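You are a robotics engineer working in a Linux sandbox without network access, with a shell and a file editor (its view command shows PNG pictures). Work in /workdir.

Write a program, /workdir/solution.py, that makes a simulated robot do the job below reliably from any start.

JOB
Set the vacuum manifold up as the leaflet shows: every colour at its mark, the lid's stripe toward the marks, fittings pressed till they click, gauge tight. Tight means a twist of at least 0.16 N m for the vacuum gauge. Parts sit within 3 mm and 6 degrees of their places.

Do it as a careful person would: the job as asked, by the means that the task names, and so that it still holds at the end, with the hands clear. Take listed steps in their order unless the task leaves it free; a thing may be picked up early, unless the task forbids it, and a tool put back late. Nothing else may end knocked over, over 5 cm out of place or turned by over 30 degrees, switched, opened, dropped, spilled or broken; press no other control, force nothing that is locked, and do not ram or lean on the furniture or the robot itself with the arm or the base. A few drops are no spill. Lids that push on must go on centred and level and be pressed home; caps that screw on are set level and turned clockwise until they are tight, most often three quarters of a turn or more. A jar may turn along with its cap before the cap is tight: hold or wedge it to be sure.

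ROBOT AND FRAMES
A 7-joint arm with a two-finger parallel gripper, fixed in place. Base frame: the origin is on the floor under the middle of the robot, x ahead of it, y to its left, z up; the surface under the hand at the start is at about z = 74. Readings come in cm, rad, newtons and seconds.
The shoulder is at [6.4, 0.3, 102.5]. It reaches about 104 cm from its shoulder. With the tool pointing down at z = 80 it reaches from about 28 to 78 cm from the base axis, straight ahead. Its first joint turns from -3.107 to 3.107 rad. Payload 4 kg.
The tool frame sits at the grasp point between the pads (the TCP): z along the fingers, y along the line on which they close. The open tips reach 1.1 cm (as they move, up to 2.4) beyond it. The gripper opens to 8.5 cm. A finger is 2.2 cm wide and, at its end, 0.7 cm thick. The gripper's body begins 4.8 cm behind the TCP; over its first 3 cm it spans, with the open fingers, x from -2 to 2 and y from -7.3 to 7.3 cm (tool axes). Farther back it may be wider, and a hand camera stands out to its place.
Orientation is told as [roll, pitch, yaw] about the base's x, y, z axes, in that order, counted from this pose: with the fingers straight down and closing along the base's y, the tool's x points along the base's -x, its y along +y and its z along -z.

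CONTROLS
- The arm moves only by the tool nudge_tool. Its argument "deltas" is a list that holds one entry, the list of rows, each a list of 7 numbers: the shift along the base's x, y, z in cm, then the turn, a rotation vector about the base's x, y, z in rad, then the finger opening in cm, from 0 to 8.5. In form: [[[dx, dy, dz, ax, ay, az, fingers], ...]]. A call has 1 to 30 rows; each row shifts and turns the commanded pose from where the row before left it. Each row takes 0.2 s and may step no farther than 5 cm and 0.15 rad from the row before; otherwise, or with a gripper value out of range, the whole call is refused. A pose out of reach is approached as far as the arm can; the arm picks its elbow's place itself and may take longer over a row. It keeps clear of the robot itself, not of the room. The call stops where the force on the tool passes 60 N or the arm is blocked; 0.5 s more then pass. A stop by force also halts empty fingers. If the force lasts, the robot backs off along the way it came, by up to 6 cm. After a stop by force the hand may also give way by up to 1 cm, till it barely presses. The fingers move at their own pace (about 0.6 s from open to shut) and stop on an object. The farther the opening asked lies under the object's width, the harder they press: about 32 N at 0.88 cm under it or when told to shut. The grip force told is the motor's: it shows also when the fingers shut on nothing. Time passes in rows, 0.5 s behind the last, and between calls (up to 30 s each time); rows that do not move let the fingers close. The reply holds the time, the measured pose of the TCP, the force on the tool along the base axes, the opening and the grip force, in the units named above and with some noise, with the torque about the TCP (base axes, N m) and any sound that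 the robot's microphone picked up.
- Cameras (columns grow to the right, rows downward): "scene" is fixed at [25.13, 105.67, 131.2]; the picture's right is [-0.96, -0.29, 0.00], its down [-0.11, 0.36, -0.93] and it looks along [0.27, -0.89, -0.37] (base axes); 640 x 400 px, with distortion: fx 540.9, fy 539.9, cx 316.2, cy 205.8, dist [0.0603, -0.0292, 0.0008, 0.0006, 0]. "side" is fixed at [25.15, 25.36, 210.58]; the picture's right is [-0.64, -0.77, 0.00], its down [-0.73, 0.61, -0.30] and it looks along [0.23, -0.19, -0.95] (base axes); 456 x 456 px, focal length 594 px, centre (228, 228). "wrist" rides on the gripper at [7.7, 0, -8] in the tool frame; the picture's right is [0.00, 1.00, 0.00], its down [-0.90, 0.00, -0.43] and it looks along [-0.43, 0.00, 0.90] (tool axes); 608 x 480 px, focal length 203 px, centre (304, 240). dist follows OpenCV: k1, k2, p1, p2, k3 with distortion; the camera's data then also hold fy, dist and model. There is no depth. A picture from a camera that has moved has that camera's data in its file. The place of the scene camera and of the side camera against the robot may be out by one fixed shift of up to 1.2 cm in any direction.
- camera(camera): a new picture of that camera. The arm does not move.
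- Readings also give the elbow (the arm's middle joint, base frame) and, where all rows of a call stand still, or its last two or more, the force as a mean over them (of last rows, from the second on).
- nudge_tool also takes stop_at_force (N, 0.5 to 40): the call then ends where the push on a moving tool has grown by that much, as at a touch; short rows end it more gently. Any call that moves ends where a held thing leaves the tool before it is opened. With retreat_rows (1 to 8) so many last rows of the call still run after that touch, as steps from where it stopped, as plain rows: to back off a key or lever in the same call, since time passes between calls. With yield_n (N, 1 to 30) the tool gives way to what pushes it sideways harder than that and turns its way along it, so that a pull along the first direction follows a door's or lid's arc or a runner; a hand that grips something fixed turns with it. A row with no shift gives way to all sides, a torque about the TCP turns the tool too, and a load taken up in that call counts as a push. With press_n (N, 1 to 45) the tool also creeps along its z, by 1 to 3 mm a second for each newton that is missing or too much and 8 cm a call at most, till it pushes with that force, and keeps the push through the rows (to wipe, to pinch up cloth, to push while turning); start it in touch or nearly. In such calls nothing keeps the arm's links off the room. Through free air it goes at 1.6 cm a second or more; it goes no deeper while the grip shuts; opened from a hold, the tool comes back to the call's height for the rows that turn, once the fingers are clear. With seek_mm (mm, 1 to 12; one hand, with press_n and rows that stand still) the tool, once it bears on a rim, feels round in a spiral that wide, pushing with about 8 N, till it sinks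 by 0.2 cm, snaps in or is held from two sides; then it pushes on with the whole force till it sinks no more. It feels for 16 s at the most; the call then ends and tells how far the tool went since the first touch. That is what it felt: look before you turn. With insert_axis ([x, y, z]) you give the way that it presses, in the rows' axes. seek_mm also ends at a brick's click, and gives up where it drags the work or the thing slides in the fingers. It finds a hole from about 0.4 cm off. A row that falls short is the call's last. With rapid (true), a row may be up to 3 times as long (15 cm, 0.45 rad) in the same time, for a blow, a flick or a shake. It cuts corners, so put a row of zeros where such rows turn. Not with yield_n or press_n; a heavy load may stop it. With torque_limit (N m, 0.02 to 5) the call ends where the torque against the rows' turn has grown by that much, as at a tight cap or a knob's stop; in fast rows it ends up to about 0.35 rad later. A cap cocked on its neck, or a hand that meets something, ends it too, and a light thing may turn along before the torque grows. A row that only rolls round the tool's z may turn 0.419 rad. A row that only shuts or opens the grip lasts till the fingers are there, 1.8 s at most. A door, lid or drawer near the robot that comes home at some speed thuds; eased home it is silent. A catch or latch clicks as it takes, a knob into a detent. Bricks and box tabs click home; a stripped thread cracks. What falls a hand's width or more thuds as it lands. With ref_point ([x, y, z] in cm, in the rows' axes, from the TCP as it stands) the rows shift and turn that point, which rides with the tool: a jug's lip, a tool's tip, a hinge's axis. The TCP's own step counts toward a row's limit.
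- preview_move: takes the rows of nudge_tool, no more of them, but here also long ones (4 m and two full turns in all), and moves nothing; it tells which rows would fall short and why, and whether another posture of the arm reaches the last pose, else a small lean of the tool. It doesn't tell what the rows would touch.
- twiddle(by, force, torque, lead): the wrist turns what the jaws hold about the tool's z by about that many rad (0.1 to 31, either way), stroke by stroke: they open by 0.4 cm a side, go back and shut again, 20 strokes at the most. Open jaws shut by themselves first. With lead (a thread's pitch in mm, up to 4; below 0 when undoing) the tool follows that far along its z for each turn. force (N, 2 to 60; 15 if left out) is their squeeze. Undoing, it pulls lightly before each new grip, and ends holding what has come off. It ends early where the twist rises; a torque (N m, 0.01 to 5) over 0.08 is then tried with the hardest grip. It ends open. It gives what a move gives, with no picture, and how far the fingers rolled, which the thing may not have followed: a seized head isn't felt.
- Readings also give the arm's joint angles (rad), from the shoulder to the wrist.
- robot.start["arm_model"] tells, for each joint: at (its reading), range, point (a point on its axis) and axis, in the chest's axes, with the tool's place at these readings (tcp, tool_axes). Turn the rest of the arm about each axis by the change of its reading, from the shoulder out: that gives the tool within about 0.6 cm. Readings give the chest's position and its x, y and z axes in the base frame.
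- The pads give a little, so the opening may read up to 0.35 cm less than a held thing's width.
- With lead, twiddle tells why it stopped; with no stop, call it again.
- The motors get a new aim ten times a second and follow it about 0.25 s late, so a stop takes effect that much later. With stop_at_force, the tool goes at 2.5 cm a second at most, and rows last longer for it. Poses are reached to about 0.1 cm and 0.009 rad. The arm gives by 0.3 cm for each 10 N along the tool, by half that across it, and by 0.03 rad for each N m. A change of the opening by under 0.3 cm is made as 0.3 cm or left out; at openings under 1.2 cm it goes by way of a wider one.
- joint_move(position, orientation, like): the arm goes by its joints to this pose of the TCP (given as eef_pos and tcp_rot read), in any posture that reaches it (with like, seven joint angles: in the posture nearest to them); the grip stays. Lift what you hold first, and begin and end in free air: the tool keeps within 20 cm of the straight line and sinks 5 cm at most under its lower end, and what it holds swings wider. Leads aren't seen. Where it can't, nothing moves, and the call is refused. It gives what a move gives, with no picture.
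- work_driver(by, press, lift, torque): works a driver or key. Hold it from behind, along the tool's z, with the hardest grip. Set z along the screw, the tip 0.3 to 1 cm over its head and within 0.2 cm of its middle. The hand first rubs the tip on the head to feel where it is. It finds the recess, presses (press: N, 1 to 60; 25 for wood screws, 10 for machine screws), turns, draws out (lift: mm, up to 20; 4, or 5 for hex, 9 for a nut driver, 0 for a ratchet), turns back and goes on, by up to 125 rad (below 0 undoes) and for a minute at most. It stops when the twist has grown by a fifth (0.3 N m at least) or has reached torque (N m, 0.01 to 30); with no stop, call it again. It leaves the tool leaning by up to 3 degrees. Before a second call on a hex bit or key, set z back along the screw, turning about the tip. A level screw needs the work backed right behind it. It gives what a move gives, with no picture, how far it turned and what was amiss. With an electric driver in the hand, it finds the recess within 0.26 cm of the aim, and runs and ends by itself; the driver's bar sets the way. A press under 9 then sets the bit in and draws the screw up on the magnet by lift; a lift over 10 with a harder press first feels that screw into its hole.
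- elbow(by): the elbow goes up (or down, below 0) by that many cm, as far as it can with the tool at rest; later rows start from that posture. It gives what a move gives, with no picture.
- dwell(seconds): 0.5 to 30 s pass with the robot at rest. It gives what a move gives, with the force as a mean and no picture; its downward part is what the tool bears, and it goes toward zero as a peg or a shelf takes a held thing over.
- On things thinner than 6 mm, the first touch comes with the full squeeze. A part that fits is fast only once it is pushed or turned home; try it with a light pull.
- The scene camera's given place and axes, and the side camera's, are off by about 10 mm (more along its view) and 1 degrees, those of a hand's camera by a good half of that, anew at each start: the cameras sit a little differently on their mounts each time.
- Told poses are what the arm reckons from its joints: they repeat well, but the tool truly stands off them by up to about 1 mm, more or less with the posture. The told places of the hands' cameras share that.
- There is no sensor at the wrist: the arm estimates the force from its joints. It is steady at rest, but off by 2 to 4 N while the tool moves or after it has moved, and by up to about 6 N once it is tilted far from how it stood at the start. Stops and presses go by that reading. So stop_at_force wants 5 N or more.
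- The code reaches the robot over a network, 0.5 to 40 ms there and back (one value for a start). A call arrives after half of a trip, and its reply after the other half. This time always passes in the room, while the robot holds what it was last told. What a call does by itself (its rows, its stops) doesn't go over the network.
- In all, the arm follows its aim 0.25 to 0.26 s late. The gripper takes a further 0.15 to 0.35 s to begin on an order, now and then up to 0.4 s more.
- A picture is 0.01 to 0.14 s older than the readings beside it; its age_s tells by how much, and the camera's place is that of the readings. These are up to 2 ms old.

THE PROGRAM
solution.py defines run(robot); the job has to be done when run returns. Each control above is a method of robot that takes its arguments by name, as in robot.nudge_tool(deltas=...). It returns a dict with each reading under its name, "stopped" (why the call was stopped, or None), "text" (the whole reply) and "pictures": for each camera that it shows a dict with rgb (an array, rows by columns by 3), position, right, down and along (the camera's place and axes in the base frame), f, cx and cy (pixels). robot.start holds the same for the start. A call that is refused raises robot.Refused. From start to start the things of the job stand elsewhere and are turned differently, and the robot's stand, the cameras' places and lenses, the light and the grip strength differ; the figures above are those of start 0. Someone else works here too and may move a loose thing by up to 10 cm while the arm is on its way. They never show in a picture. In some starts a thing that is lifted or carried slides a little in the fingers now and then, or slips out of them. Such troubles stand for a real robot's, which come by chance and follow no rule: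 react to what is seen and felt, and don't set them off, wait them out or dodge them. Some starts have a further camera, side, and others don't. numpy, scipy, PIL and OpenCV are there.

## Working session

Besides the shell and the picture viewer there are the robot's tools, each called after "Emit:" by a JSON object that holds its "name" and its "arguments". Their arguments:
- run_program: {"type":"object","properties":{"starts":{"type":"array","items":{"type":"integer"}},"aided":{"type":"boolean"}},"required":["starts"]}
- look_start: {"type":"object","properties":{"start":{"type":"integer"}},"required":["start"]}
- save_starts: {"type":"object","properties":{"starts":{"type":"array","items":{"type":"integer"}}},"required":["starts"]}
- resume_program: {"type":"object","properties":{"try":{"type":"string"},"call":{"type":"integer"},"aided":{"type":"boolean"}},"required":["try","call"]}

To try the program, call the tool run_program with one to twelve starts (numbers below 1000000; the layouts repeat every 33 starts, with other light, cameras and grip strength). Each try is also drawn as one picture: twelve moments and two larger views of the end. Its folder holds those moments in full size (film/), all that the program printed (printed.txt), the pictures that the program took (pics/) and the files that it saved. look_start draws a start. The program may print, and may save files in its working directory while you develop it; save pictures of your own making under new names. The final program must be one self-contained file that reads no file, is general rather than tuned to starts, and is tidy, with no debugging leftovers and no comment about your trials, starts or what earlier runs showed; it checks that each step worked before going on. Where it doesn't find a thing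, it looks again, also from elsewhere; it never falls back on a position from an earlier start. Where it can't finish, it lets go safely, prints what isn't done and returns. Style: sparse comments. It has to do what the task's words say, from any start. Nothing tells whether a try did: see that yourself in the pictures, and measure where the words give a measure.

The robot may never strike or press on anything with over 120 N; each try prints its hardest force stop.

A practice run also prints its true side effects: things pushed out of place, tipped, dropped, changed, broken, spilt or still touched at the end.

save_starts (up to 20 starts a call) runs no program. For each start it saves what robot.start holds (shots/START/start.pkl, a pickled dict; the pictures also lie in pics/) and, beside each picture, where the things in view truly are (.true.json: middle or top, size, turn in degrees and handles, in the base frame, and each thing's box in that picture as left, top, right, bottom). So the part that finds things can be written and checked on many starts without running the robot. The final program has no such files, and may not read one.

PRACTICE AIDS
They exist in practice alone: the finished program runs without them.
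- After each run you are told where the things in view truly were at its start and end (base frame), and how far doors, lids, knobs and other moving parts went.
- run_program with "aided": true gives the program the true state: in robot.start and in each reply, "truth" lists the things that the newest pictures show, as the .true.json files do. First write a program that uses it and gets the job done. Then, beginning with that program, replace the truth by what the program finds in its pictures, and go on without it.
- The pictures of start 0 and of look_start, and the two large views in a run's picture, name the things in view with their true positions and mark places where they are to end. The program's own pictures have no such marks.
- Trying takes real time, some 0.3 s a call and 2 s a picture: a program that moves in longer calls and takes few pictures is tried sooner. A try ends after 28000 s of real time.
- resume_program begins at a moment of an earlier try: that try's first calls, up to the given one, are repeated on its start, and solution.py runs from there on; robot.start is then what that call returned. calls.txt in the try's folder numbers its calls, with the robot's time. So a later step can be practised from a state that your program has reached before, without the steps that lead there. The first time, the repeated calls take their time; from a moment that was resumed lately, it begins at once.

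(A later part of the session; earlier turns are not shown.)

```bash
cd /workdir; cat src/h_steps.py | head -520
```

```text
class Job(Hand):
    """The leaflet's steps."""

    def sight(self, seat, view):
        """Refines the place of a seat from a picture taken just over it. Tells whether it is still about there."""
        scene, there, seat.seen = self.scene, True, Pose()
        chain = [t for t in (scene.parts_tray, scene.tank, scene.rack, scene.lid) if seat.parent.rides_on(t)]
        for thing in chain:
            riders = [t for t in scene.things if t.keys and t.rides_on(thing)] * (thing is scene.lid)
            model = thing.dressed(riders) if thing is scene.lid else thing.model
            blockers = scene.blockers(thing, self.held, scene.tank, *riders) + self.load()
            result = fit_flat(model, thing.pose, [view], shift=0.12, rise=0.09, spin=0.01, reaches=(6, 4, 2.5, 1.5), blockers=blockers)
            if result.count > 40 and result.score < 1.3 * thing.sure:
                wider = fit_flat(model, thing.pose, [view], shift=0.6, spin=0.04, reaches=(16, 10, 6, 4, 2.5, 1.5), blockers=blockers)
                result = wider if wider.score > 1.3 * result.score else result
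            log("  sight", thing.name, "%.2f %d" % (result.score, result.count), result.x[[0, 1, 2, 5]] * (1, 1, 1, 57.3) if result.count else 0)  #DBG
            if result.count > 40:
                there = result.score > thing.sure
                found = result.pose + -result.x[2] * Z
                if there and np.hypot(*result.x[:2]) > 0.3:
                    scene.place(thing, found)
                elif there and thing is chain[-1]:
                    seat.seen = seat.parent.pose.inv() * found * thing.pose.inv() * seat.parent.pose
        return there

    def hover(self, seat, gap):
        """Sets the held thing upright just over its seat, by pictures of both."""
        arm = self.arm
        for _ in range(3):
            view = self.look()
            self.check_hold(view)
            if not self.sight(seat, view):
                self.rise(arm.aim.p[2] + 3)
                self.check_tank()
                self.carry(seat.target())
                view = self.look()
                if not self.sight(seat, view):
                    raise Setback("its place is not to be seen")
            now = arm.pose * self.hold
            if len(seat.yaws) < 3:
                want = min(seat.target().poses, key=lambda pose: abs(wrap(pose.yaw - now.yaw)))
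            else:
                want = Pose(seat.pose.p, align(now.R[:, 2], Z) @ now.R)
            want += (seat.depth + gap) * Z
            error = now.twist_to(want)
            log("  hover error", error)  #DBG
            self.move(arm.exact(want * self.hold.inv()), step=0.5, swing=0.05, stop_at_force=12)
            if np.linalg.norm(error[:2]) < 0.2 and np.linalg.norm(error[3:]) < 0.04:
                break
        self.move(arm.exact(want * self.hold.inv()), step=0.5)

    def offset(self, seat):
        """The held thing's distance beside its seat, and its height over it."""
        off = (self.arm.pose * self.hold).p - seat.pose.p
        return np.hypot(*off[:2]), off[2]

    def where(self, seat):  #DBG
        now = self.arm.pose * self.hold  #DBG
        return "%s tilt %s F %s" % ((now.p - seat.pose.p) @ seat.pose.R, (now.R[:2, 2] * 57.3).round(1), self.arm.force)  #DBG

    def push(self, force, rows=2, **options):
        """Presses straight down, giving way to the side load that the last press built up."""
        arm = self.arm
        aside = 0.015 * (arm.force - self.idle) * (1, 1, 0) * (arm.force[2] - self.idle[2] > 6)
        if arm.send([arm.aim + aside] * rows, press_n=float(force), insert_axis=[0, 0, -1], **options):
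            arm.aim = arm.pose + -(arm.force - self.idle) * (0.015, 0.015, 0.06)
        log("  push", force, options, {k: v for k, v in arm.reply.items() if k not in KNOWN})  #DBG

    def tap(self, seat, over):
        """Brings the held thing straight down from a tool pose till it touches. Tells where its tip came to rest, counted from the seat."""
        arm = self.arm
        if np.linalg.norm(over.p - arm.pose.p) > 0.12:
            self.move(arm.exact(arm.pose + max(0.3, over.p[2] - arm.pose.p[2]) * Z), arm.exact(over), step=0.4)
            self.move(arm.exact(over))
        arm.move(arm.aim + -(self.offset(seat)[1] + 0.45) * Z, step=0.12, stop_at_force=5)
        log("  tap", self.where(seat), bool(arm.stopped))  #DBG
        return (arm.pose * self.hold).p - seat.pose.p

    def probe(self, seat):
        """Taps round the expected place of a narrow hole till the held thing's tip drops in. Tells whether it has."""
        start = self.arm.pose
        port, tip = Port(unit((start(self.lens.mount.p) - seat.pose.p) * (1, 1, 0))), (start * self.hold).p - seat.pose.p
        goal = tip
        for _ in range(30):
            goal = port.next_tap(self.tap(seat, start + (goal - tip) * (1, 1, 0)))
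            if goal is None:
                return True
        return False

    def lower(self, seat, attempt):
        """Lowers the held thing into a wide opening, and feels for it if it bears on the rim. Tells whether it is in."""
        arm, deep = self.arm, seat.depth > 2
        arm.move(arm.aim + -(0.45 + min(seat.depth + 0.05, 1.6)) * Z, step=0.2 if deep else 0.15, stop_at_force=6)
        log("  lowered", self.where(seat), bool(arm.stopped))  #DBG
        if self.offset(seat)[1] > seat.depth - 0.35 or deep and arm.stopped:
            self.push(6, seek_mm=(2 if self.held.keys else 3) + 0.5 * attempt)
            log("  sought", self.where(seat))  #DBG
        aside, height = self.offset(seat)
        if height > max(seat.depth - 0.35, 0.2) or aside > (0.9 if seat.parent is self.scene.parts_tray else 0.45):
            return False
        if deep and height > 0.3:
            arm.move(arm.aim + -(height - 0.4) * Z, step=0.4, stop_at_force=8)
            arm.move(arm.aim + -(self.offset(seat)[1] + 0.3) * Z, step=0.15, stop_at_force=6)
            log("  down", self.where(seat), bool(arm.stopped))  #DBG
        return self.offset(seat)[1] < max(0.6, seat.spare + 0.1)

    def insert(self, seat, pressing):
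        """Works the held thing into its seat, and if asked presses it till it clicks."""
        arm, narrow = self.arm, seat.depth == LUER
        for attempt in range(3 if narrow else 4):
            self.hover(seat, 0.45)
            self.idle = arm.force
            log("  over", self.where(seat))  #DBG
            if (self.probe(seat) if narrow else self.lower(seat, attempt)) and (not pressing or self.press(seat, PRESSES[:2 + attempt])):
                return
            self.move(arm.aim + (seat.depth + 0.8 - self.offset(seat)[1]) * Z, step=0.4, stop_at_force=20)
        raise Setback("it does not go in")

    def bring(self, thing, views, seat):
        """Sets a thing into a seat, if there is a grip for that. A plug or column held from above is pressed home at once."""
        scene = self.scene
        choice = self.choose(thing, thing.grips(), seat.target())
        if not choice:
            return False
        self.take(thing, views, *choice)
        if thing is scene.lid:
            self.check_tank()
        self.carry(seat.target())
        self.insert(seat, seat.depth == LUER and thing not in scene.stopcocks and (self.hold.R[2, 2] < -0.95 or self.grip.by_rim))
        if thing is scene.lid:
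            self.press(seat, (12,))
        fast = seat.depth == LUER and self.arm.clicked and thing not in scene.stopcocks
        self.let_go()
        if seat.spare:
            thing.pose += (seat.pose.p[2] - thing.pose.p[2]) * Z
        if fast:
            self.settle(thing)
        return True

    def holes(self, thing, shunned=None):
        """Free holes of the tray in which a column can stand: the narrow ones first, and of these the roomiest."""
        tray = self.scene.parts_tray
        loose = self.scene.obstacles(thing, tray)
        seats = [Seat(tray, (x, y, 1.4), top - 1.4, spare=1.3) for x, _, top in BARS[1:] for y in BAR_HOLES if tray.pose]
        loose.floor, space = -99, {}
        for seat in seats:
            space[seat] = loose.gap(seat.pose(np.outer(np.arange(seat.depth, 8), Z)), 5)
            if shunned:
                space[seat] *= min(1, np.linalg.norm(seat.pose.p - shunned.centre) / 16) ** 2
        return sorted((s for s in seats if space[s] > 1.6), key=lambda s: (s.point[0], 0.02 * np.linalg.norm(s.pose.p[:2]) - space[s]))[:5]

    def goals(self, thing):
        """Where a thing goes next: a lying column is first stood up in the tray, to be taken from above."""
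        return self.holes(thing) if thing in self.scene.columns and not thing.upright else [thing.seat]

    def bare_spots(self, thing):
        """Points of the table that are well in reach, those with most room for a thing first."""
        scene = self.scene
        solids, size = scene.solids(thing), max(thing.length / 2, 2) if thing.keys else 10
        spots = scene.ground.bare[(scene.ground.bare[:, :2] % 2 == 0).all(1)]
        spots = spots[np.abs(np.linalg.norm(spots[:, :2], axis=1) - 52) < 16]
        space = np.min([solid.distance(spots + 0.5 * Z) for solid in solids] + [scene.ground.margin(spots) - 1], 0).clip(max=size + 5)
        return spots[np.argsort(-space + 0.03 * np.linalg.norm(spots - thing.centre, axis=1))]

    def rests(self, thing):
        """Poses in which a thing can lie on a bare part of the table."""
        others, poses = Obstacles(self.scene.solids(thing), 0), []
        for spot in self.bare_spots(thing)[:1 if thing.keys else 12]:
            for yaw in deg(np.arange(0, 360, 15)):
                if thing.keys:
                    side = heading(thing.pose.R[2]) if not thing.upright else 0
                    pose = Pose(spot + (thing.radius + 0.1) * Z, turn(Z * yaw) @ turn(-Y * PI / 2) @ turn(-Z * side)) * Pose(-np.array(thing.pivot))
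                else:
                    pose = flat(spot, yaw)
                points = pose(thing.hull())
                if others.gap(points) > 1.2 and self.scene.ground.margin(points).min() > 1:
                    poses.append(pose)
        return poses

    def shift(self, thing, views):
        """Lays a thing where it can be taken well, if there is a grip for that."""
        before, poses = thing.pose, []
        for pose in self.rests(thing) if self.takes(thing, thing.spare_grips()) else ():
            thing.pose = pose
            goals = [seat.target() for seat in self.goals(thing)[:1] if seat.ready]
            for grip, _ in self.takes(thing, sorted(thing.grips(), key=lambda g: g.cost)[:24])[:4]:
                if reachable(pose * grip.pose) and all(self.puts(thing, grip.pose, grip.width, goal) for goal in goals):
                    poses.append(pose)
                    break
        thing.pose = before
        choice = self.choose(thing, thing.spare_grips(), Target(poses))
        if not choice:
            return False
        self.take(thing, views, *choice)
        self.set_down(self.carry(Target(poses)))
        return True

    def fish(self, thing):
        """Looks for a stopcock that has sunk into a wide hole of the tray; pulls it out by the rim of its head and lets it go on the table."""
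        arm, tray = self.arm, self.scene.parts_tray
        views = [self.look_down(tray.pose((x, y, 4)), 16, 8) for x, y in ((9, -4), (12, 4))]

        def head(pose):
            return fit_flat(thing.head, pose, views, shift=0.2, rise=0.05, spin=1e-4, blockers=self.scene.blockers(tray, thing), play=0.3)

        best = max((head(tray.pose * Pose((x, y, 1.4))) for x, _, _ in BARS[1:] for y in BAR_HOLES), key=merit)
        log("  sunk %.2f" % merit(best), best.pose.p)  #DBG
        if merit(best) < 0.4:
            return
        try:
            thing.pose = best.pose
            target = Target([flat(self.bare_spots(thing)[0], yaw) for yaw in deg(np.arange(0, 360, 30))])
            grips = [Grip(3.35 * Z, -Z, level(a), thing.width, 0.2, 0, rough=True) for a in deg(np.arange(0, 360, 15))]
            for grip in grips:
                grip.pose = thing.pose.inv() * eased(thing.pose * grip.pose)
            grip, opening, way = self.choose(thing, grips, target) or (None, None, None)
            if not grip:
                raise Setback("no grip")
            self.set_fingers(opening)
            self.move(*way)
            views += [self.look()] * 2
            thing.pose = head(thing.pose).pose
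            self.failed.append(thing.pose * grip.pose)
            self.move(arm.exact(thing.pose * grip.pose + 0.3 * Z), step=0.6)
            arm.move(arm.exact(thing.pose * grip.pose + -1.1 * Z), step=0.1, stop_at_force=5)
            log("  on bar", arm.pose.p - (thing.pose * grip.pose).p, arm.force, arm.stopped)  #DBG
            self.move(arm.aim + -0.35 * Z, step=0.12)
            log("  on bar", arm.pose.p - (thing.pose * grip.pose).p, arm.force, arm.stopped)  #DBG
            self.shut(thing, grip)
            self.lift()
            self.set_down(self.carry(target))
        except Setback:
            thing.pose = thing.pose if self.holding() else None
            raise

    def set_down(self, end):
        arm = self.arm
        self.check_grip()
        self.idle = arm.force
        if arm.move(arm.exact(end + 1 * Z), step=0.5, stop_at_force=7):
            arm.move(arm.exact(end + -0.1 * Z), step=0.2, stop_at_force=6)
        if arm.pose.p[2] > end.p[2] + 0.6:
            self.push(6, seek_mm=3)
            arm.move(Pose(np.r_[arm.pose.p[:2], end.p[2]], arm.aim.R), step=0.3, stop_at_force=6)
        self.let_go()

    def reach_from_above(self, thing, views):
        """Sets the open fingers round a seated thing along its axis; at a stopcock, with the camera over the wing."""
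        facing = thing.pose.yaw if thing in self.scene.stopcocks else heading(thing.centre - SHOULDER)
        thing.pose, grips = thing.plumb(thing.pose), thing.top_grips()
        for grip in grips:
            grip.pose = thing.pose.inv() * eased(thing.pose * grip.pose)
            grip.cost += 10 * abs(wrap((thing.pose * grip.pose).yaw - facing))
        for grip, opening in self.takes(thing, grips):
            tool = thing.pose * grip.pose
            for way, _ in plans(self.arm.q, self.arm.aim, tool + 3.5 * Z, self.clearance(opening), [tool]):
                self.reach(thing, views, grip, opening, way)
                return grip
        raise Setback("no grip from above")

    def tighten(self):
        """Screws the held gauge in. Tells whether it has become tight."""
        arm = self.arm
        for _ in range(6):
            arm.read(self.robot.twiddle(by=12.0, force=15, torque=0.22, lead=1.0))
            log("  twiddle", arm.pose.p, arm.stopped, arm.reply["fingers rolled"])  #DBG
            if "torque asked" in arm.reply["text"]:
                return True
        return False

    def press(self, seat, forces=PRESSES):
        """Presses the held thing ever harder till it clicks, then eases off. Tells whether it clicked."""
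        start = self.offset(seat)[1]
        for force in forces:
            if not self.arm.clicked and self.offset(seat)[1] > start - 0.7:
                self.push(force, 7)
                log("  pressed", force, self.where(seat))  #DBG
        self.push(max(self.idle[2], 0) + 3, 8)
        log("  eased", self.where(seat))  #DBG
        return self.arm.clicked

    def wing_error(self, pose):
        """The turn that would make a stopcock's wing point toward the marks."""
        return wrap(self.scene.tank.pose.yaw - PI / 2 - pose.yaw)

    def rolls(self, *angles):
        """Tool poses for turning the hand about its axis by one angle after another, if the wrist can do that."""
        totals = np.cumsum((0,) + angles)
        poses = [self.arm.aim * flat((0, 0, 0), -a) for a, b in zip(totals, totals[1:]) for a in np.linspace(a, b, 4)[1:]]
        return poses if track(self.arm.q, poses) is not None else None

    def see_wing(self, thing):
        """Takes a stopcock's pose from a picture of it between the open fingers, and sets these evenly round its head. Tells how far the wing is from the camera's side."""
        arm, floor = self.arm, thing.seat.pose.p[2]
        result = match_wing(thing, self.look(), np.r_[thing.pose.p[:2], floor + 0.08])
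        log("  wing %.1f (was %.1f) score %.2f 0" % (np.degrees(result.pose.yaw), np.degrees(thing.pose.yaw), result.score), result.pose.p - arm.pose.p)  #DBG
        if result.score < 0.6:
            raise Setback("it is not between the fingers")
        thing.pose = result.pose
        shift = np.r_[thing.pose.p[:2], floor + thing.lows[0] + 0.15] - arm.pose(Z * finger_tip(thing.width))
        self.move(arm.exact(arm.pose + np.clip(shift, -0.3, 0.3)), step=0.3)
        return wrap(thing.pose.yaw - arm.pose.yaw)

    def turn_wing(self, thing, grip):
        """Grips the stopcock between the open fingers by two facets of its head, and turns its wing toward the marks."""
        arm = self.arm
        for _ in range(3):
            aside = self.see_wing(thing)
            if abs(aside) < 0.6:
                break
            self.move(*next(filter(None, (self.rolls(aside - a * np.sign(aside)) for a in (0, FACET, 2 * PI))), [arm.aim]))
        else:
            raise Setback("its wing is not to be seen")
        yaw, error = thing.pose.yaw, self.wing_error(thing.pose)
        first = next((aside + k * FACET for k in sorted(range(-8, 9), key=abs) if self.rolls(aside + k * FACET, error + 0.05 * np.sign(error))), 0)
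        self.move(*self.rolls(first))
        if abs(first) > 0.15 and abs(self.see_wing(thing)) > abs(aside):
            thing.pose = flat(thing.pose.p, yaw)
        self.move(*self.rolls((wrap(thing.pose.yaw - arm.pose.yaw) + FACET / 2) % FACET - FACET / 2) or [arm.aim])
        self.shut(thing, grip)
        for _ in range(3):
            error = self.wing_error(arm.pose * self.hold)
            log("  turn %.1f" % np.degrees(error), "rel %.1f" % np.degrees(wrap(thing.pose.yaw - arm.pose.yaw)))  #DBG
            if abs(error) < 0.012:
                return
            self.move(*self.rolls(error) or [arm.aim])
        if abs(self.wing_error(arm.pose * self.hold)) > 0.04:
            raise Setback("its wing cannot be turned")

    def fasten(self, thing, views):
        """Takes a seated thing from above, and screws it tight or turns it right and presses it home."""
        grip = self.reach_from_above(thing, views)
        if thing in self.scene.stopcocks:
            self.turn_wing(thing, grip)
        else:
            self.shut(thing, grip)
        self.idle = self.arm.force
        fast = self.tighten() if thing is self.scene.gauge else self.press(thing.seat)
        self.let_go()
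        if not fast:
            raise Setback("it does not go home")
        self.settle(thing)

    def settle(self, thing):
        """Notes that a thing is in its place for good."""
        thing.seat.seen = Pose()
        if thing is self.scene.rack and np.cos(thing.pose.yaw - self.scene.tank.pose.yaw) < 0:
            thing.pose = thing.pose * flat((0, 0, 0), PI)
        if thing is self.scene.lid:
            thing.pose = thing.seat.pose
        if thing.seat.depth == LUER:
            thing.pose = flat(thing.seat.pose.p - 0.05 * Z, thing.pose.yaw)
        thing.done = True

    def advance(self, thing):
        """Looks at a thing and does what it needs next."""
        scene, seat = self.scene, thing.seat
        if thing in scene.stopcocks and not thing.pose and scene.parts_tray.pose:
            self.fish(thing)
        views = self.find(thing)
        log("  at", thing.pose.p, thing.pose.R[:, 2], "yaw %.1f" % np.degrees(thing.pose.yaw), "merit %.2f" % thing.merit, "seat", seat.pose.p)  #DBG
        if not seat.holds(thing, thing.pose):
            if not (any(self.bring(thing, views, goal) for goal in self.goals(thing)) or self.shift(thing, views) or self.make_room(thing)):
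                raise Setback("no grip")
        elif thing.keys and thing not in scene.tubes:
            self.fasten(thing, views)
        else:
            self.settle(thing)

    def hindrances(self, thing):
        """The fewest loose things that stand in the way of taking a thing."""
        loose = [t for t in self.scene.things if t.keys and t.pose and not t.done and t is not thing]
        alone = {t: Obstacles(t.solids(t.pose), -99) for t in loose if np.linalg.norm(t.centre - thing.centre) < 18}
        options = []
        for grip, _ in self.takes(thing, thing.spare_grips(), loose):
            tools = [thing.pose * grip.pose + h * Z for h in (0, 1.5, 3.5)]
            if reachable(tools[0]):
                options.append([t for t in alone if min(alone[t].hand_gap(tool, min(grip.width + 0.4, OPEN), 0.3) for tool in tools) < 0.25])
        options.sort(key=len)
        return list(dict.fromkeys(t for option in options for t in option))

    def slide(self, thing, way, wanted):
        """How far a thing has to slide one way, with what lies before it, till a wanted one can be gripped; and the poses of them all then."""
        scene = self.scene
        lying, fixed = scene.lying, scene.obstacles(*scene.lying)
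        poses = {t: t.pose for t in lying}
        moving, allowed = [thing], {t: min(0, fixed.gap(t.body + 0.2 * Z)) - 0.25 for t in lying}
        try:
            for distance in np.arange(1.0, 18):
                for t in moving:
                    t.pose += way
                    if fixed.gap(t.body + 0.2 * Z) < allowed[t] or scene.ground.margin(t.body).min() < 3:
                        return None
                    moving += [u for u in lying if u not in moving and Obstacles(t.solids(t.pose), -99).gap(u.body) < 0.5]
                for t in set(moving) & set(wanted):
                    others = scene.obstacles(t)
                    if any(others.hand_gap(t.pose * g.pose + 0.4 * Z, g.width + 1) > 0.4 and reachable(t.pose * g.pose) for g in wanted[t]):
                        return distance + 0.7, {t: t.pose for t in moving}
        finally:
            for t in lying:
                t.pose = poses[t]

    def strokes(self, thing, way, distance):
        """Straight strokes of the fingertips that push a thing one way, each with its cost."""
        scene, middle = self.scene, thing.body.mean(0)
        fixed, everything, alone = scene.obstacles(*scene.lying), scene.obstacles(), Obstacles(thing.solids(thing.pose), -99)
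        floors = [floor for floor in (TABLE, TABLE + TRAY_TOP) if floor < middle[2]]
        for spin, aside, floor in product(range(4), (0, -0.45, 0.45, -0.9, 0.9), floors):
            point = middle + aside * np.cross(Z, way)
            for R in leanings(max(point - 3 * way, point + distance * way, key=np.linalg.norm), heading(way) + spin * PI / 2):
                tool = Pose(point - finger_tip(FORK) * R[:, 2], R)
                tool += (floor + 0.2 - tool(hand_points(FORK)[0])[:, 2].min()) * Z
                back = next((s for s in np.arange(0, 7, 0.3) if alone.hand_gap(tool + -s * way, FORK) > 0.5), 0)
                start, end = tool + -back * way, tool + (distance + 0.6 - back) * way
                if back > 1 and reachable(start) and reachable(end):
                    gaps = [everything.hand_gap(start + h * Z, FORK, 0.5) for h in (0, 1.5, 3.5)] + [fixed.hand_gap(pose, FORK, 0.5) for pose in sample([start, end], 1.0)]
                    if min(gaps) > 0.18:
                        yield 0.2 * distance + abs(aside) + 2 * between(R[:, 2], -Z) + 0.3 * (spin % 2) + 3 * max(0, 0.38 - min(gaps)) + floor - TABLE, start, end

    def shoves(self, things):
        """The pushes that free one of the things, the best first."""
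        wanted = {t: sorted(rough_grips(t), key=lambda g: g.cost + (g.width > 4))[:60] for t in things if t in self.scene.lying}
        options = []
        for thing, angle in product(wanted, np.arange(16) * PI / 8 + (self.scene.parts_tray.pose or Pose()).yaw):
            distance, after = self.slide(thing, level(angle), wanted) or (0, None)
            if after:
                options += [(cost + 0.5 * len(after), start, end, after) for cost, start, end in self.strokes(thing, level(angle), distance)]
        return [option[1:] for option in sorted(options, key=lambda o: o[0]) if not self.shunned(option[1])]

    def shove(self, things):
        """Pushes things along with the fingertips to where one of them can be gripped."""
        arm = self.arm
        for start, end, after in self.shoves(things)[:30]:
            for way, _ in plans(arm.q, arm.aim, start + 3.5 * Z, self.clearance(FORK), [start, end, end + 3.5 * Z]):
                log("  shove", [t.name for t in after], start.p, end.p - start.p)  #DBG
                self.failed.append(start)
                self.set_fingers(FORK)
                self.move(*way)
                self.move(arm.exact(start + 1.2 * Z), step=1.2)
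                self.move(arm.exact(start), step=0.3, stop_at_force=8)
                arm.move(arm.exact(end), step=0.5, stop_at_force=10)
                log("  shoved", arm.pose.p - end.p, arm.force, arm.stopped)  #DBG
                self.move(arm.aim + 0.4 * unit(start.p - end.p), step=0.4)
                self.move(arm.aim + 4 * Z, step=1.5)
                for thing, pose in after.items():
                    thing.pose = pose + (arm.pose.p - end.p) * (1, 1, 0)
                return True
        return False

    def make_room(self, thing):
        """Moves a loose thing out of the way of another, or else pushes them to where there is room."""
        queue = self.hindrances(thing)
        log("  hindered by", [t.name for t in queue])  #DBG
        for other in queue:
            standing = other in self.scene.columns and other.upright
            if standing or self.takes(other, other.spare_grips()):
                views = self.find(other)
                if any(self.bring(other, views, hole) for hole in self.holes(other, thing)) if standing else self.shift(other, views):
                    return True
            queue += [t for t in self.hindrances(other) if t not in queue and t is not thing]
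        return self.shove([thing] + queue)

    def easiest(self, things):
        known = sorted((t for t in things if t.pose), key=lambda t: (not t.seat.holds(t, t.pose), not t.upright))
        tests = (lambda t: t.upright or self.takes(t, t.grips()), lambda t: self.takes(t, t.spare_grips()))
        return next((t for test in tests for t in known if test(t)), (known + things)[0])

    def work(self, things):
        """Installs the things of one step, the easiest first. Tells whether all are in."""
        trouble = Counter()
        while True:
            todo = [t for t in things if not t.done and t.seat.ready and trouble[t] < TRIES]
            if not todo:
                return all(t.done for t in things)
            least = min(trouble[t] for t in todo)
            thing = self.easiest([t for t in todo if trouble[t] < least + 1])
            trouble[thing] += 0.2
            try:
                log(thing.name, "trouble %.1f" % trouble[thing])  #DBG
                self.advance(thing)
                mark(self, thing.name + " True") if thing.done else 0  #DBG
            except self.troubles as setback:
                log("  SETBACK", setback if isinstance(setback, Setback) else traceback.format_exc())  #DBG
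                trouble[thing] += 2 if not thing.pose else 1
                self.recover()

    def put_back(self):
        """Returns the held thing to where it was taken, or else sets it down where it is."""
        arm = self.arm
        try:
            home = self.held.pose * self.hold.inv()
            if np.linalg.norm((home.p - arm.pose.p)[:2]) > 1:
                self.rise(arm.aim.p[2] + 3)
                home = self.carry(Target([self.held.pose], self.lifted))
            self.set_down(home)
        except Setback:
            if self.holding():
                lowest = (arm.pose * self.hold)(self.held.hull())[:, 2].min()
                arm.move(arm.pose + (TABLE - lowest) * Z, step=0.4, stop_at_force=6)
                self.let_go()

    def recover(self):
        """Frees the hand after a setback."""
        arm = self.arm
        if self.holding():
            with suppress(*self.troubles):
                self.put_back()
        if self.held:
            self.held.pose = self.held.last = None
        self.held, self.hold = None, None
        arm.stay(1, grip=max(arm.grip, arm.opening + 0.6))
        with suppress(*self.troubles):
            self.rise(min(arm.pose.p[2] + 7, 100))

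    def begin(self):
        """Finds the things. Tells whether that worked."""
        for strict in (True, True, False, False):
            try:
```

```bash
cd /workdir; tail -14 src/h_steps.py; cat src/z_main.py; cat src/g_job.py
```

```text
        for strict in (True, True, False, False):
            try:
                self.survey(strict)
                return True
            except self.troubles:
                log("  SETBACK", traceback.format_exc())  #DBG
                self.recover()
        return False

    def end(self):
        with suppress(*self.troubles):
            self.rest()
        left = [thing.name for step in self.scene.steps for thing in step if not thing.done]
        print("Not done: " + ", ".join(left) if left else "The manifold is set up.")


def run(robot):
    job = Job(robot)
    if job.begin():
        for things in job.scene.steps:
            if not job.work(things):
                break
    job.end()
# ---------------------------------------------------------------- the job

HOME = Pose((50, 0, 103), aimed(0, 0.25, 0))
TRIES = 6
PRESSES = (15, 24, 30, 36, 44)
FORK = 0.6  # the fingers' opening for pushing


class Setback(Exception):
    """A step went wrong and has to be begun again."""


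class Hand:
    """Looking, taking and carrying."""

    def __init__(self, robot):
        self.robot, self.arm, self.lens, self.scene = robot, Arm(robot), Lens(), Scene()
        self.held, self.hold, self.grip, self.width, self.lifted, self.slid = None, None, None, 0.0, 0.0, None
        self.troubles = (Setback, robot.Refused, ValueError)
        self.rounds, self.doubted, self.idle, self.failed = 0, np.zeros(3), np.zeros(3), []

    def look(self):
        view = View(self.robot.camera(camera="wrist")["pictures"]["wrist"], self.arm.opening, self.lens)
        self.lens.offsets.append(view.tool.twist_to(self.arm.pose))
        view.tool = view.tool.moved(np.median(self.lens.offsets, 0))
        return view

    def clearance(self, *openings, thing=None, hold=None):
        """A function that tells how far the hand, and a thing held in it, keep from everything else."""
        obstacles = self.scene.obstacles(thing)
        load = hold(thing.hull()) if hold else None
        return lambda pose: min([obstacles.hand_gap(pose, o) for o in openings] + ([obstacles.gap(pose(load))] if hold else []))

    def move(self, *poses, **options):
        if not self.arm.move(*poses, **options):
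            raise Setback(self.arm.stopped)

    def set_fingers(self, opening):
        """Opens or closes the empty fingers, after rising till they have room for it."""
        arm = self.arm
        if abs(opening - arm.opening) > 0.15:
            gap = self.clearance(*np.linspace(arm.opening, opening, 4))
            self.rise(arm.aim.p[2] + next((h for h in range(12) if gap(arm.aim + h * Z) > 0.7), 12))
            arm.stay(1, grip=opening)

    def go(self, goal, easy=False):
        """Moves to a pose by a clear way, if there is one."""
        gap = self.clearance(self.arm.opening, thing=self.held, hold=self.hold)
        if reachable(goal) and gap(goal) > 0.9:
            for way, q in plans(self.arm.q, self.arm.aim, goal, gap):
                if not easy or abs(q[4]) < 1.5 and abs(q[2]) < 0.9:
                    self.move(*way)
                    return True
        return False

    def rise(self, height=100.0):
        for shift in (Z * (height - self.arm.aim.p[2]), Z * 0.6 * (height - self.arm.aim.p[2]) - 5 * X, 4 * Z, Z):
            if self.arm.aim.p[2] < height and track(self.arm.q, [self.arm.aim + shift]) is not None:
                self.move(self.arm.aim + shift)

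    def rest(self):
        """Takes up the posture from which the table is reached best."""
        self.rise()
        high = HOME + 4 * Z
        self.go(Pose(high.p, self.arm.aim.R)) or self.go(high)
        q = postures(high, np.zeros(1))[0]
        if not self.arm.jump(high, q[np.abs(q[:, 4]).argmin()]):
            raise Setback("no way to the rest pose")
        self.arm.stay(2, grip=OPEN)

    def lookouts(self, points, eyes, costs):
        """Clear tool poses that show the points from one of the camera places `eyes`, the cheapest first."""
        outward = heading(points.mean(0) - SHOULDER)
        turns = np.array([self.arm.aim.R] + [aimed(outward + deg(spin), deg(lean), outward) for lean in (0, 15, 30, 45) for spin in range(-150, 151, 30)])
        rays = np.einsum("rji,epj->erpi", turns @ self.lens.mount.R, points[None] - eyes[:, None])
        u, v = np.moveaxis(rays[..., :2] / np.maximum(rays[..., 2:], 0.1), -1, 0)
        hidden = (np.abs(u) > 1.3) | (v < -1.05) | (v > 0.12)
        for solid in self.held.opaque(self.hold) if self.held else ():
            hidden |= solid.hides(self.lens.mount(rays), self.lens.mount.p)
        places = eyes[:, None] - turns @ self.lens.mount.p
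        reach = np.linalg.norm(places - HAND * turns[:, :, 2] - SHOULDER, axis=2)
        cost = np.add.outer(costs, [0.25 * np.linalg.norm(rotvec(R @ self.arm.aim.R.T)) + 0.4 * (1 + R[2, 2]) for R in turns])
        cost += 4 * hidden.mean(2) + 0.3 * np.hypot(u.mean(2), v.mean(2) + 0.35) + 99 * (np.abs(reach - 49) > 22)
        gap = self.clearance(self.width, thing=self.held, hold=self.hold) if self.held else self.clearance(OPEN, 5.0, 1.0)
        poses = (Pose(places[e, r], turns[r]) for e, r in zip(*np.unravel_index(np.argsort(cost, None)[:400], cost.shape)) if cost[e, r] < 90)
        return (pose for pose in poses if gap(pose) > 1.0)

    def peer(self, points, eyes, costs):
        """Takes a picture of the points from the cheapest camera place that can be reached, or else from farther off."""
        if not self.held:
            self.set_fingers(OPEN)
        middle = points.mean(0)
        for stretch in (1, 1.1, 1.5):
            if any(self.go(pose, easy=not self.held) for pose in islice(self.lookouts(points, middle + (eyes - middle) * stretch, costs), 12)):
                return self.look()
            if not self.held:
                self.rest()
        raise Setback("no place to look from")

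    def look_at(self, thing, others=()):
        """A close picture of a thing, from another side than the other views."""
        points = thing.pose(thing.hull())
        points = points[::len(points) // 24 + 1]
        standing = bool(thing.keys) and thing.upright
        winged = thing in self.scene.stopcocks and thing.seat.holds(thing, thing.pose)
        distance, tilt = (9.5, 22) if winged else (12.5, 32 if standing else 18) if thing.keys else (19, 22)
        blockers = [b for b in self.scene.blockers(thing) if b.distance(thing.centre) < 14]
        eyes, costs = [], []
        for slope, azimuth in product((10, 20, 30, 42), range(0, 360, 30)):
            ray = level(deg(azimuth)) * np.sin(deg(slope)) + Z * np.cos(deg(slope))
            hidden = np.any([b.hides(points, thing.centre + ray * distance) for b in blockers] + [np.zeros(len(points))], 0).mean()
            apart = min([np.linalg.norm(np.cross(ray, unit(v.eye.p - thing.centre))) for v in others], default=1)
            behind = winged * (1 - np.cos(deg(azimuth) - thing.pose.yaw))
            for stretch in (1, 1.25, 1.6):
                eyes.append(thing.centre + ray * distance * stretch)
                costs.append(3 * hidden + abs(slope - tilt) / 40 + 1.5 * (stretch - 1) + 4 * max(0, 0.6 - apart) + behind)
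        return self.peer(points, np.array(eyes), np.array(costs))

    def look_down(self, point, height, size):
        """A picture of a square of the table, from about above it."""
        shifts = lattice([-8, -4, 0], [-3, 0, 3], [0, 3, 7]).reshape(-1, 3)
        return self.peer(point + corners((-size, -size, 0), (size, size, 0)), point + height * Z + shifts, np.linalg.norm(shifts, axis=1) / 6)

    def area(self, centre=None, size=0):
        if centre is not None:
            return centre[0] - size, centre[0] + size, centre[1] - size, centre[1] + size
        x, y, _ = self.scene.tank.pose.p
        return x - 32, x + 30, y - 62, y + 62

    def scan(self):
        """Pictures of the whole working area; each round takes them from other places."""
        x, y, _ = self.scene.tank.pose.p + 5 * level(2.4 * self.rounds) * (self.rounds > 0)
        self.rounds += 1
        return [self.look_down(np.array((x + dx, y + dy, TABLE)), 29, 12) for dx, dy in ((-6, 40), (-4, 19), (-12, 0), (-4, -22), (0, -44))]

    def scan_tray(self):
        tray = self.scene.parts_tray.pose
        side = 1 if self.rounds % 2 else -1
        spots = [(-4, 6 * side), (4, -6 * side), (4, 6 * side), (12, 7 * side), (12, -5 * side)] + [(20, 6), (20, -6), (9, 14), (9, -14)] * (self.rounds > 1)
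        return [self.look_down(tray((x, y, 1)), 19.5, 7) for x, y in spots] if tray else []

    def look_closer(self, poses):
        """A picture of the tank from the first of the poses that can be reached, in a list."""
        if not any(self.go(drawn_in(pose)) for pose in poses):
            return []
        view = self.look()
        seen = find_tank([view])
        if seen and np.linalg.norm(seen.p - self.scene.tank.pose.p) > 3.5:
            raise Setback("the tank has been moved")
        return [view]

    def learn_lens(self, views, strict):
        self.scene.tank.pose, agreed = calibrate(self.lens, self.scene.tank.pose, views)
        if strict and not agreed:
            raise Setback("the views of the tank disagree")

    def survey(self, strict):
        """Finds the tank, learns how the camera sits, and looks for all things."""
        scene, near = self.scene, self.look_first()
        marks = scene.tank.pose((0, MARK_Y, MARK_Z))
        self.find_table(near)
        for spin, lean, toward, back in ((110, 5, 0, (7, 0, 14.5)), (60, 30, 90, (4, 0, 16.5)), (-60, 30, -90, (4, 0, 16.5)), (-120, 10, 0, (7, 0, 14.5))):
            R = aimed(deg(spin), deg(lean), deg(toward))
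            near += self.look_closer(Pose(marks - R @ back + rise * Z, R) for rise in (0, 3, 6))
        self.learn_lens(near, strict)
        views = near + self.scan()
        self.find_table(views)
        scene.search([t for t in scene.things[2:] if not t.keys or t in scene.tubes], views, self.area())
        R = aimed(0, deg(5), 0)
        low = self.look_closer(Pose(marks - R @ (8, 0, height), R) for height in range(5, 14))
        self.learn_lens(near + low, strict)
        views += low
        scene.search([t for t in scene.things[2:] if not t.keys and not t.pose], views, self.area(), keen=0.08)
        views += self.scan_tray()
        scene.search(scene.things[2:], views, self.area(), keen=0.08)

    def find_table(self, views):
        """Finds the table top, and the leaflet that stands behind the tank."""
        scene = self.scene
        x, y, _ = scene.tank.pose.p
        scene.ground = Ground(views)
        scene.search([scene.leaflet], views, (x + 7, x + 25, y - 30, y + 30))

    def look_first(self):
        """Pictures from the rest pose or beside it, till they show the tank."""
        View(self.robot.start["pictures"]["wrist"], self.arm.opening, self.lens)
        self.rest()
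        views = []
        for shift in ((0, 0, 0), (4, -14, -2), (4, 14, -2), (-6, 0, 3)):
            if self.go(HOME + shift):
                views.append(self.look())
                self.scene.tank.pose = find_tank(views)
                if self.scene.tank.pose:
                    return views
        raise Setback("the tank is not to be seen")

    def confirm(self, thing, views):
        """Fits a thing and its neighbours to new views; looks round it for those that are not where they were."""
        scene, centre = self.scene, thing.centre
        lost = []
        for other in sorted((t for t in scene.things[2:] if t.pose and (t is thing or not t.done)), key=lambda t: bool(t.keys)):
            if other is thing or other.keys and np.linalg.norm(other.centre - centre) < 8 or not other.keys and other.solids(other.pose)[0].distance(centre) < 6:
                result = scene.refit(other, views, (8, 5, 3, 2, 1.5))
                if other is thing and merit(result) < thing.least + 0.15:
                    result = max(result, scene.refit(thing, views, (16, 12, 8, 5, 3, 2, 1.5)), key=merit)
                if other is thing and not thing.keys:
                    result = along_row(thing, result, views, scene.blockers(thing))
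                log("  refit", other.name, "%.2f %d" % (result.score, result.count), result.pose(other.pivot) - other.centre)  #DBG
                placed = other is thing and result.count > 40 and (
                    result.edges > 0.33 and thing.seat.holds(thing, result.pose) or thing.keys and result.edges > 0.45 and scene.slotted(thing, result.pose))
                if placed or merit(result) > other.least + 0.08 and (other is thing or result.count > 120):
                    other.pose, other.merit = result.pose, merit(result)
                elif other is thing or result.count > 200 and merit(result) < other.least - 0.1:
                    lost.append(other)
        unknown = [t for t in scene.things[2:] if t.keys and (not t.pose or t in lost or thing in lost and t.colour == thing.colour and not t.done
                                                              and np.linalg.norm(t.centre - centre) < 8)]
        wanted = [t for t in lost if not t.keys] + unknown
        missing = scene.search(wanted, views, self.area(centre, 12)) if wanted else []
        log("  searched", [t.name for t in wanted], "missing", [t.name for t in missing]) if wanted else 0  #DBG
        if thing in missing:
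            thing.last, thing.pose = thing.pose, None
        return bool(thing.pose) and np.linalg.norm(thing.centre - centre) < 2

    def hunt(self, thing):
        """Looks for a missing thing round where it was, then on the whole table, then in the tray."""
        scene, views = self.scene, []
        if thing.last:
            spot = np.r_[thing.last(thing.pivot)[:2], max(TABLE, thing.last.p[2] - 3)]
            views = [self.look_down(spot + 7 * level(self.rounds + k * 2 * PI / 3), 20, 7) for k in range(3)]
            scene.search([t for t in scene.things[2:] if not t.pose], views, self.area(spot, 14), keen=0.1)
        for scan in (self.scan, self.scan_tray)[:1 + bool(thing.keys)]:
            if not thing.pose:
                views += scan()
                self.follow_tank(views)
                scene.search([t for t in scene.things[2:] if not t.pose or not t.done], views, self.area(), keen=0.07 if scan == self.scan else 0.14)

    def find(self, thing):
        """Makes sure where a thing is now. Gives the close views that show it."""
        for _ in range(4):
            if not thing.pose:
                self.hunt(thing)
            if thing.pose:
                views = [self.look_at(thing)]
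                views.append(self.look_at(thing, views))
                if self.confirm(thing, views):
                    return views
        raise Setback("not found")

    def follow_tank(self, views):
        """Sees whether the tank has been moved, and if so takes its new place. Tells whether the views show it."""
        scene = self.scene
        result = fit_flat(MARKS, scene.tank.pose, views, reaches=(8, 5, 3, 2), blockers=scene.blockers(scene.tank, self.held) + self.load())
        pose = result.pose if merit(result) > 0.35 else find_tank(views)
        log("  tank %.2f" % merit(result), pose and pose.p - scene.tank.pose.p)  #DBG
        if pose and np.abs(pose.twist_to(scene.tank.pose) * (1, 1, 1, 0, 0, 10)).max() > 0.4:
            scene.place(scene.tank, pose + (TABLE - pose.p[2]) * Z)
        return bool(pose)

    def load(self):
        return self.held.opaque(self.arm.pose * self.hold) if self.held else []

    def check_tank(self):
        """Looks at the marks, to be sure where the tank stands."""
        tank = self.scene.tank
        for height in (19, 27, 33):
            eyes = lattice([-6, 0, 6], [-8, -11, -14], [height, height + 3]).reshape(-1, 3)
            if self.follow_tank([self.peer(tank.pose([mark.centre for mark in MARKS]), tank.pose(eyes), np.abs(eyes[:, 1]) / 20)]):
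                return
        raise Setback("the tank is not to be seen")

    def takes(self, thing, grips, without=()):
        """The grips that are clear and in reach, each with its opening, the best first."""
        obstacles, out = self.scene.obstacles(thing, *without), []
        for grip in grips:
            tool = thing.pose * grip.pose
            if 26 < np.linalg.norm(wrist(tool)) < 72.0:
                options = []
                for slack in (0.35, 0.7, 1.1, 1.8):
                    opening = min(grip.width + slack, OPEN)
                    gap = min(obstacles.hand_gap(tool, opening, 0.8), obstacles.hand_gap(tool, grip.width, 0.8) if slack < 0.4 else 1)
                    if gap < 0.18 or min(obstacles.hand_gap(tool + h * Z, opening, 0.2) for h in (0.7, 1.5, 2.5, 3.5)) < 0.18:
                        break
                    options.append((grip.cost + 3 * max(0, 0.32 - gap) + 1.2 * max(0, 0.9 - slack) + 0.1 * abs(slack - 1.1), opening))
                if options:
                    out.append((*min(options), grip))
        return [(grip, opening) for _, opening, grip in sorted(out, key=lambda o: o[0])]

    def puts(self, thing, grip, width, target, least=0.1):
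        """The tool poses that set a gripped thing at the target and can let go there, the best first."""
        obstacles, out = self.scene.obstacles(thing), []
        for pose in target.poses:
            tool = pose * grip
            q = [postures(end, np.zeros(1))[0] for end in (tool, tool + target.above * Z)]
            if len(q[0]) and len(q[1]) and tool.R[2, 2] < 0.05:
                gaps = [min(obstacles.hand_gap(tool + h * Z, width, 1.0), obstacles.hand_gap(tool + h * Z, width + 0.4, 1.0) + 0.15) for h in {0, target.spare}]
                ease = min(room(q[0]).max(), room(q[1]).max(), 0.5)
                if max(gaps) > least and ease > 0.1:
                    out.append((-5 * min(*gaps, 0.6) - 2 * ease + 0.3 * (1 - tool.R[:2, 2] @ unit(tool.p - SHOULDER)[:2]), tool))
        return [tool for _, tool in sorted(out, key=lambda o: o[0])]

    def lift_height(self, thing, tool, gap):
        return next((h for h in np.arange(3.0, 14) if gap(tool + h * Z) > 0.9), 14.0)

    def shunned(self, tool, more=()):
        """Whether a tool pose is much like one that has been tried in vain."""
        return any(np.linalg.norm(tool.p - other.p) < 0.6 and np.linalg.norm(rotvec(tool.R @ other.R.T)) < 0.1 for other in [*self.failed, *more])

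    def choose(self, thing, grips, target, tries=24):
        """A grip, its opening and the way to it, such that the thing can then be carried to the target."""
        seen = []
        for grip, opening in self.takes(thing, grips):
            tool = thing.pose * grip.pose
            ends = not self.shunned(tool, seen) and reachable(tool) and self.puts(thing, grip.pose, grip.width, target)
            if not ends:
                continue
            seen.append(tool)
            if len(seen) > tries:
                break
            laden = self.clearance(grip.width, thing=thing, hold=grip.pose.inv())
            lifted = tool + self.lift_height(thing, tool, laden) * Z
            for way, q in plans(self.arm.q, self.arm.aim, tool + 3.5 * Z, self.clearance(opening), [tool, lifted]):
                for end in ends[:8]:
                    if any(plans(q, lifted, end + target.above * Z, laden, [end])):
                        log("  grip", "cost %.2f" % grip.cost, "open %.2f" % opening, "lean %.0f" % np.degrees(between(tool.R[:, 2], -Z)), grip.pose.p, "axis", grip.pose.R[2], "tried", len(seen))  #DBG
                        return grip, opening, way
        return None

    def reach(self, thing, views, grip, opening, way):
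        """Sets the open fingers round a thing, after a last look at it."""
        arm, before = self.arm, thing.pose
        self.set_fingers(opening)
        self.move(*way)
        arm.stay(2)
        view = self.look()
        alone, result = (self.scene.refit(thing, v) for v in ([view], views + [view, view]))
        aside = np.linalg.norm(np.cross(alone.pose(thing.pivot) - thing.centre, unit(thing.centre - view.eye.p)))
        log("  last look %.2f %d aside %.2f, all %.2f" % (alone.edges, alone.count, aside, result.score), result.pose(thing.pivot) - thing.centre)  #DBG
        if alone.count < 30 or alone.edges > (0.22 if thing.keys else 0.6 * thing.least) and aside < 0.6:
            thing.pose = thing.plumb(result.pose) if before.R[2, 2] > 0.9999 and result.pose.R[2, 2] > 0.99 else result.pose
        elif np.linalg.norm(self.doubted - thing.centre) > 0.4:
            self.doubted = thing.centre
            raise Setback("it has been moved")
        change = align(before.R[:, 2], thing.pose.R[:, 2]) if thing.keys else thing.pose.R @ before.R.T
        tool = Pose(thing.centre, change) * Pose(-before(thing.pivot)) * before * grip.pose
        tool += max(0, 0.25 - self.scene.obstacles(thing).hand_gap(tool, grip.width, 0.5)) * Z
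        self.failed.append(before * grip.pose)
        self.move(arm.exact(tool + 3 * Z), step=1.2)
        if self.scene.obstacles().hand_gap(tool + 1.2 * Z, opening) > 0.3:
            self.move(arm.exact(tool + 1.2 * Z), step=1.2)
        arm.move(arm.exact(tool), step=0.3, stop_at_force=9)
        log("  at grip", arm.pose.p - tool.p, arm.force, arm.stopped)  #DBG
        if arm.pose.p[2] > tool.p[2] + 0.25:
            raise Setback("the fingers met something")

    def take(self, thing, views, grip, opening, way):
        self.reach(thing, views, grip, opening, way)
        self.shut(thing, grip)
        self.lift()

    def shut(self, thing, grip):
        """Closes the fingers on a thing, which thereby lines up with the pads."""
        arm = self.arm
        arm.clicked = False
        arm.stay(1, grip=0)
        log("  shut %.2f of %.2f" % (arm.opening, grip.width), arm.reply["gripper_force"], arm.force, arm.stopped)  #DBG
        if arm.opening < 0.2 or abs(arm.opening - grip.width + 0.1) > 0.4 and not grip.rough:
            raise Setback("the grip is not right")
        self.failed.pop()
        self.held, self.grip, self.width = thing, grip, arm.opening + 0.1 if grip.rough else grip.width
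        self.hold = hold = arm.pose.inv() * thing.pose
        if grip.rough:
            return
        pinch = hold.inv()((0, 0, finger_tip(grip.width) - 0.7))
        if thing.keys:
            pinch, change = Z * pinch[2], align(hold.R[:, 2], hold.R[:, 2] * (1, 0, 1))
        else:
            k = np.abs(hold.R[1]).argmax()
            pinch[k], change = 0, align(hold.R[:, k], Y * np.sign(hold.R[1, k]))
        self.hold = Pose(hold(pinch) * (1, 0, 1), change) * Pose(-hold(pinch)) * hold

    def holding(self):
        return bool(self.held) and self.arm.opening > max(0.15, 0.15 if self.grip.rough else self.width - 0.5)

    def check_grip(self):
        if not self.holding():
            raise Setback("it has slipped out")

    def check_hold(self, view):
        """Refines where the held thing sits in the fingers; it may have slid."""
        self.check_grip()
        thing, own = self.held, copy(view)
        own.tool = Pose()
        pinch, hold = Z * (finger_tip(self.width) - 0.7), self.hold
        sight = unit((pinch - self.lens.mount.p) * (1, 0, 1))
        axes = np.c_[np.cross(Y, sight), Y, sight]

        def place(x):
            return Pose(pinch + axes @ x[:3], turn(x[3:6])) * Pose(-pinch) * hold * flat((0, 0, 0), x[6])

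        spin = thing.spin if thing.keys else 1e-4
        rock = 0.04 if self.grip.by_rim else 0.012
        firm = fit(thing.model, place, [0.08, 0.1, 0.03, rock, rock, 0.01, spin], [own], (5, 3, 2, 1.5), swell=0.6)
        slid = fit(thing.model, place, [0.4, 0.1, 0.12 if thing.keys else 0.25, rock + 0.01, 0.12, 0.02, spin], [own], (14, 9, 6, 4, 2.5, 1.5), swell=0.6)
        log("  hold firm %.2f %d" % (firm.score, firm.count), firm.x, "slid %.2f" % slid.score, slid.x)  #DBG
        self.hold = (slid if slid.score > 1.15 * firm.score + 0.03 + 0.2 * abs(slid.x[2] * bool(thing.keys)) else firm).pose

    def lift(self):
        """Lifts the held thing clear, and sees that it still sits well in the fingers."""
        arm, before = self.arm, self.hold
        self.lifted = self.lift_height(self.held, arm.aim, self.clearance(self.width, thing=self.held, hold=self.hold))
        self.idle = arm.force
        self.move(arm.aim + 1 * Z, step=0.4, stop_at_force=9)
        self.move(arm.aim + (self.lifted - 1) * Z, step=2)
        if self.grip.rough:
            self.width = arm.opening + 0.1
            return self.check_grip()
        self.check_hold(self.look())
        pinch = Z * (finger_tip(self.width) - 0.7)
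        slide = np.linalg.norm(self.hold(before.inv()(pinch)) - pinch)
        if slide > max(0.3, self.grip.contact - 0.7) and self.slid is not self.held:
            self.slid = self.held
            raise Setback("it slides in the fingers")

    def carry(self, target):
        """Brings the held thing over the target."""
        arm, thing = self.arm, self.held
        gap = self.clearance(self.width, thing=thing, hold=self.hold)
        for end in self.puts(thing, self.hold.inv(), self.width, target, -0.2):
            for way, _ in plans(arm.q, arm.aim, end + target.above * Z, gap, [end]):
                self.move(*way, step=3, swing=0.12)
                return end
        raise Setback("no way to carry it")

    def let_go(self):
        """Opens the fingers as far as there is room, and draws them back."""
        arm, thing = self.arm, self.held
        thing.pose, self.held, self.hold = arm.pose * self.hold, None, None
        others = self.scene.obstacles(thing)
        opening = max([self.width + 0.3] + [o for o in self.width + np.array([0.5, 0.7, 1.0, 1.4]) if o <= OPEN and others.hand_gap(arm.pose, o) > 0.3])
        arm.stay(1, grip=opening)
        arm.stay(2)
        gap = self.clearance(opening)
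        steps = [[arm.aim + d * h for h in np.arange(0.7, 12, 0.7)] for d in (Z, -arm.aim.R[:, 2], unit(Z - arm.aim.R[:, 2]))]
        steps = [s[:next((k for k in range(3, len(s)) if gap(s[k]) > 1.3), len(s)) + 1] for s in steps]
        way = max(steps, key=lambda s: min(gap(pose) for pose in s) - 9 * (track(arm.q, s[-1:]) is None))
        self.move(way[1], step=0.5)
        self.move(way[-1], step=1.5)
        arm.aim = arm.pose
```

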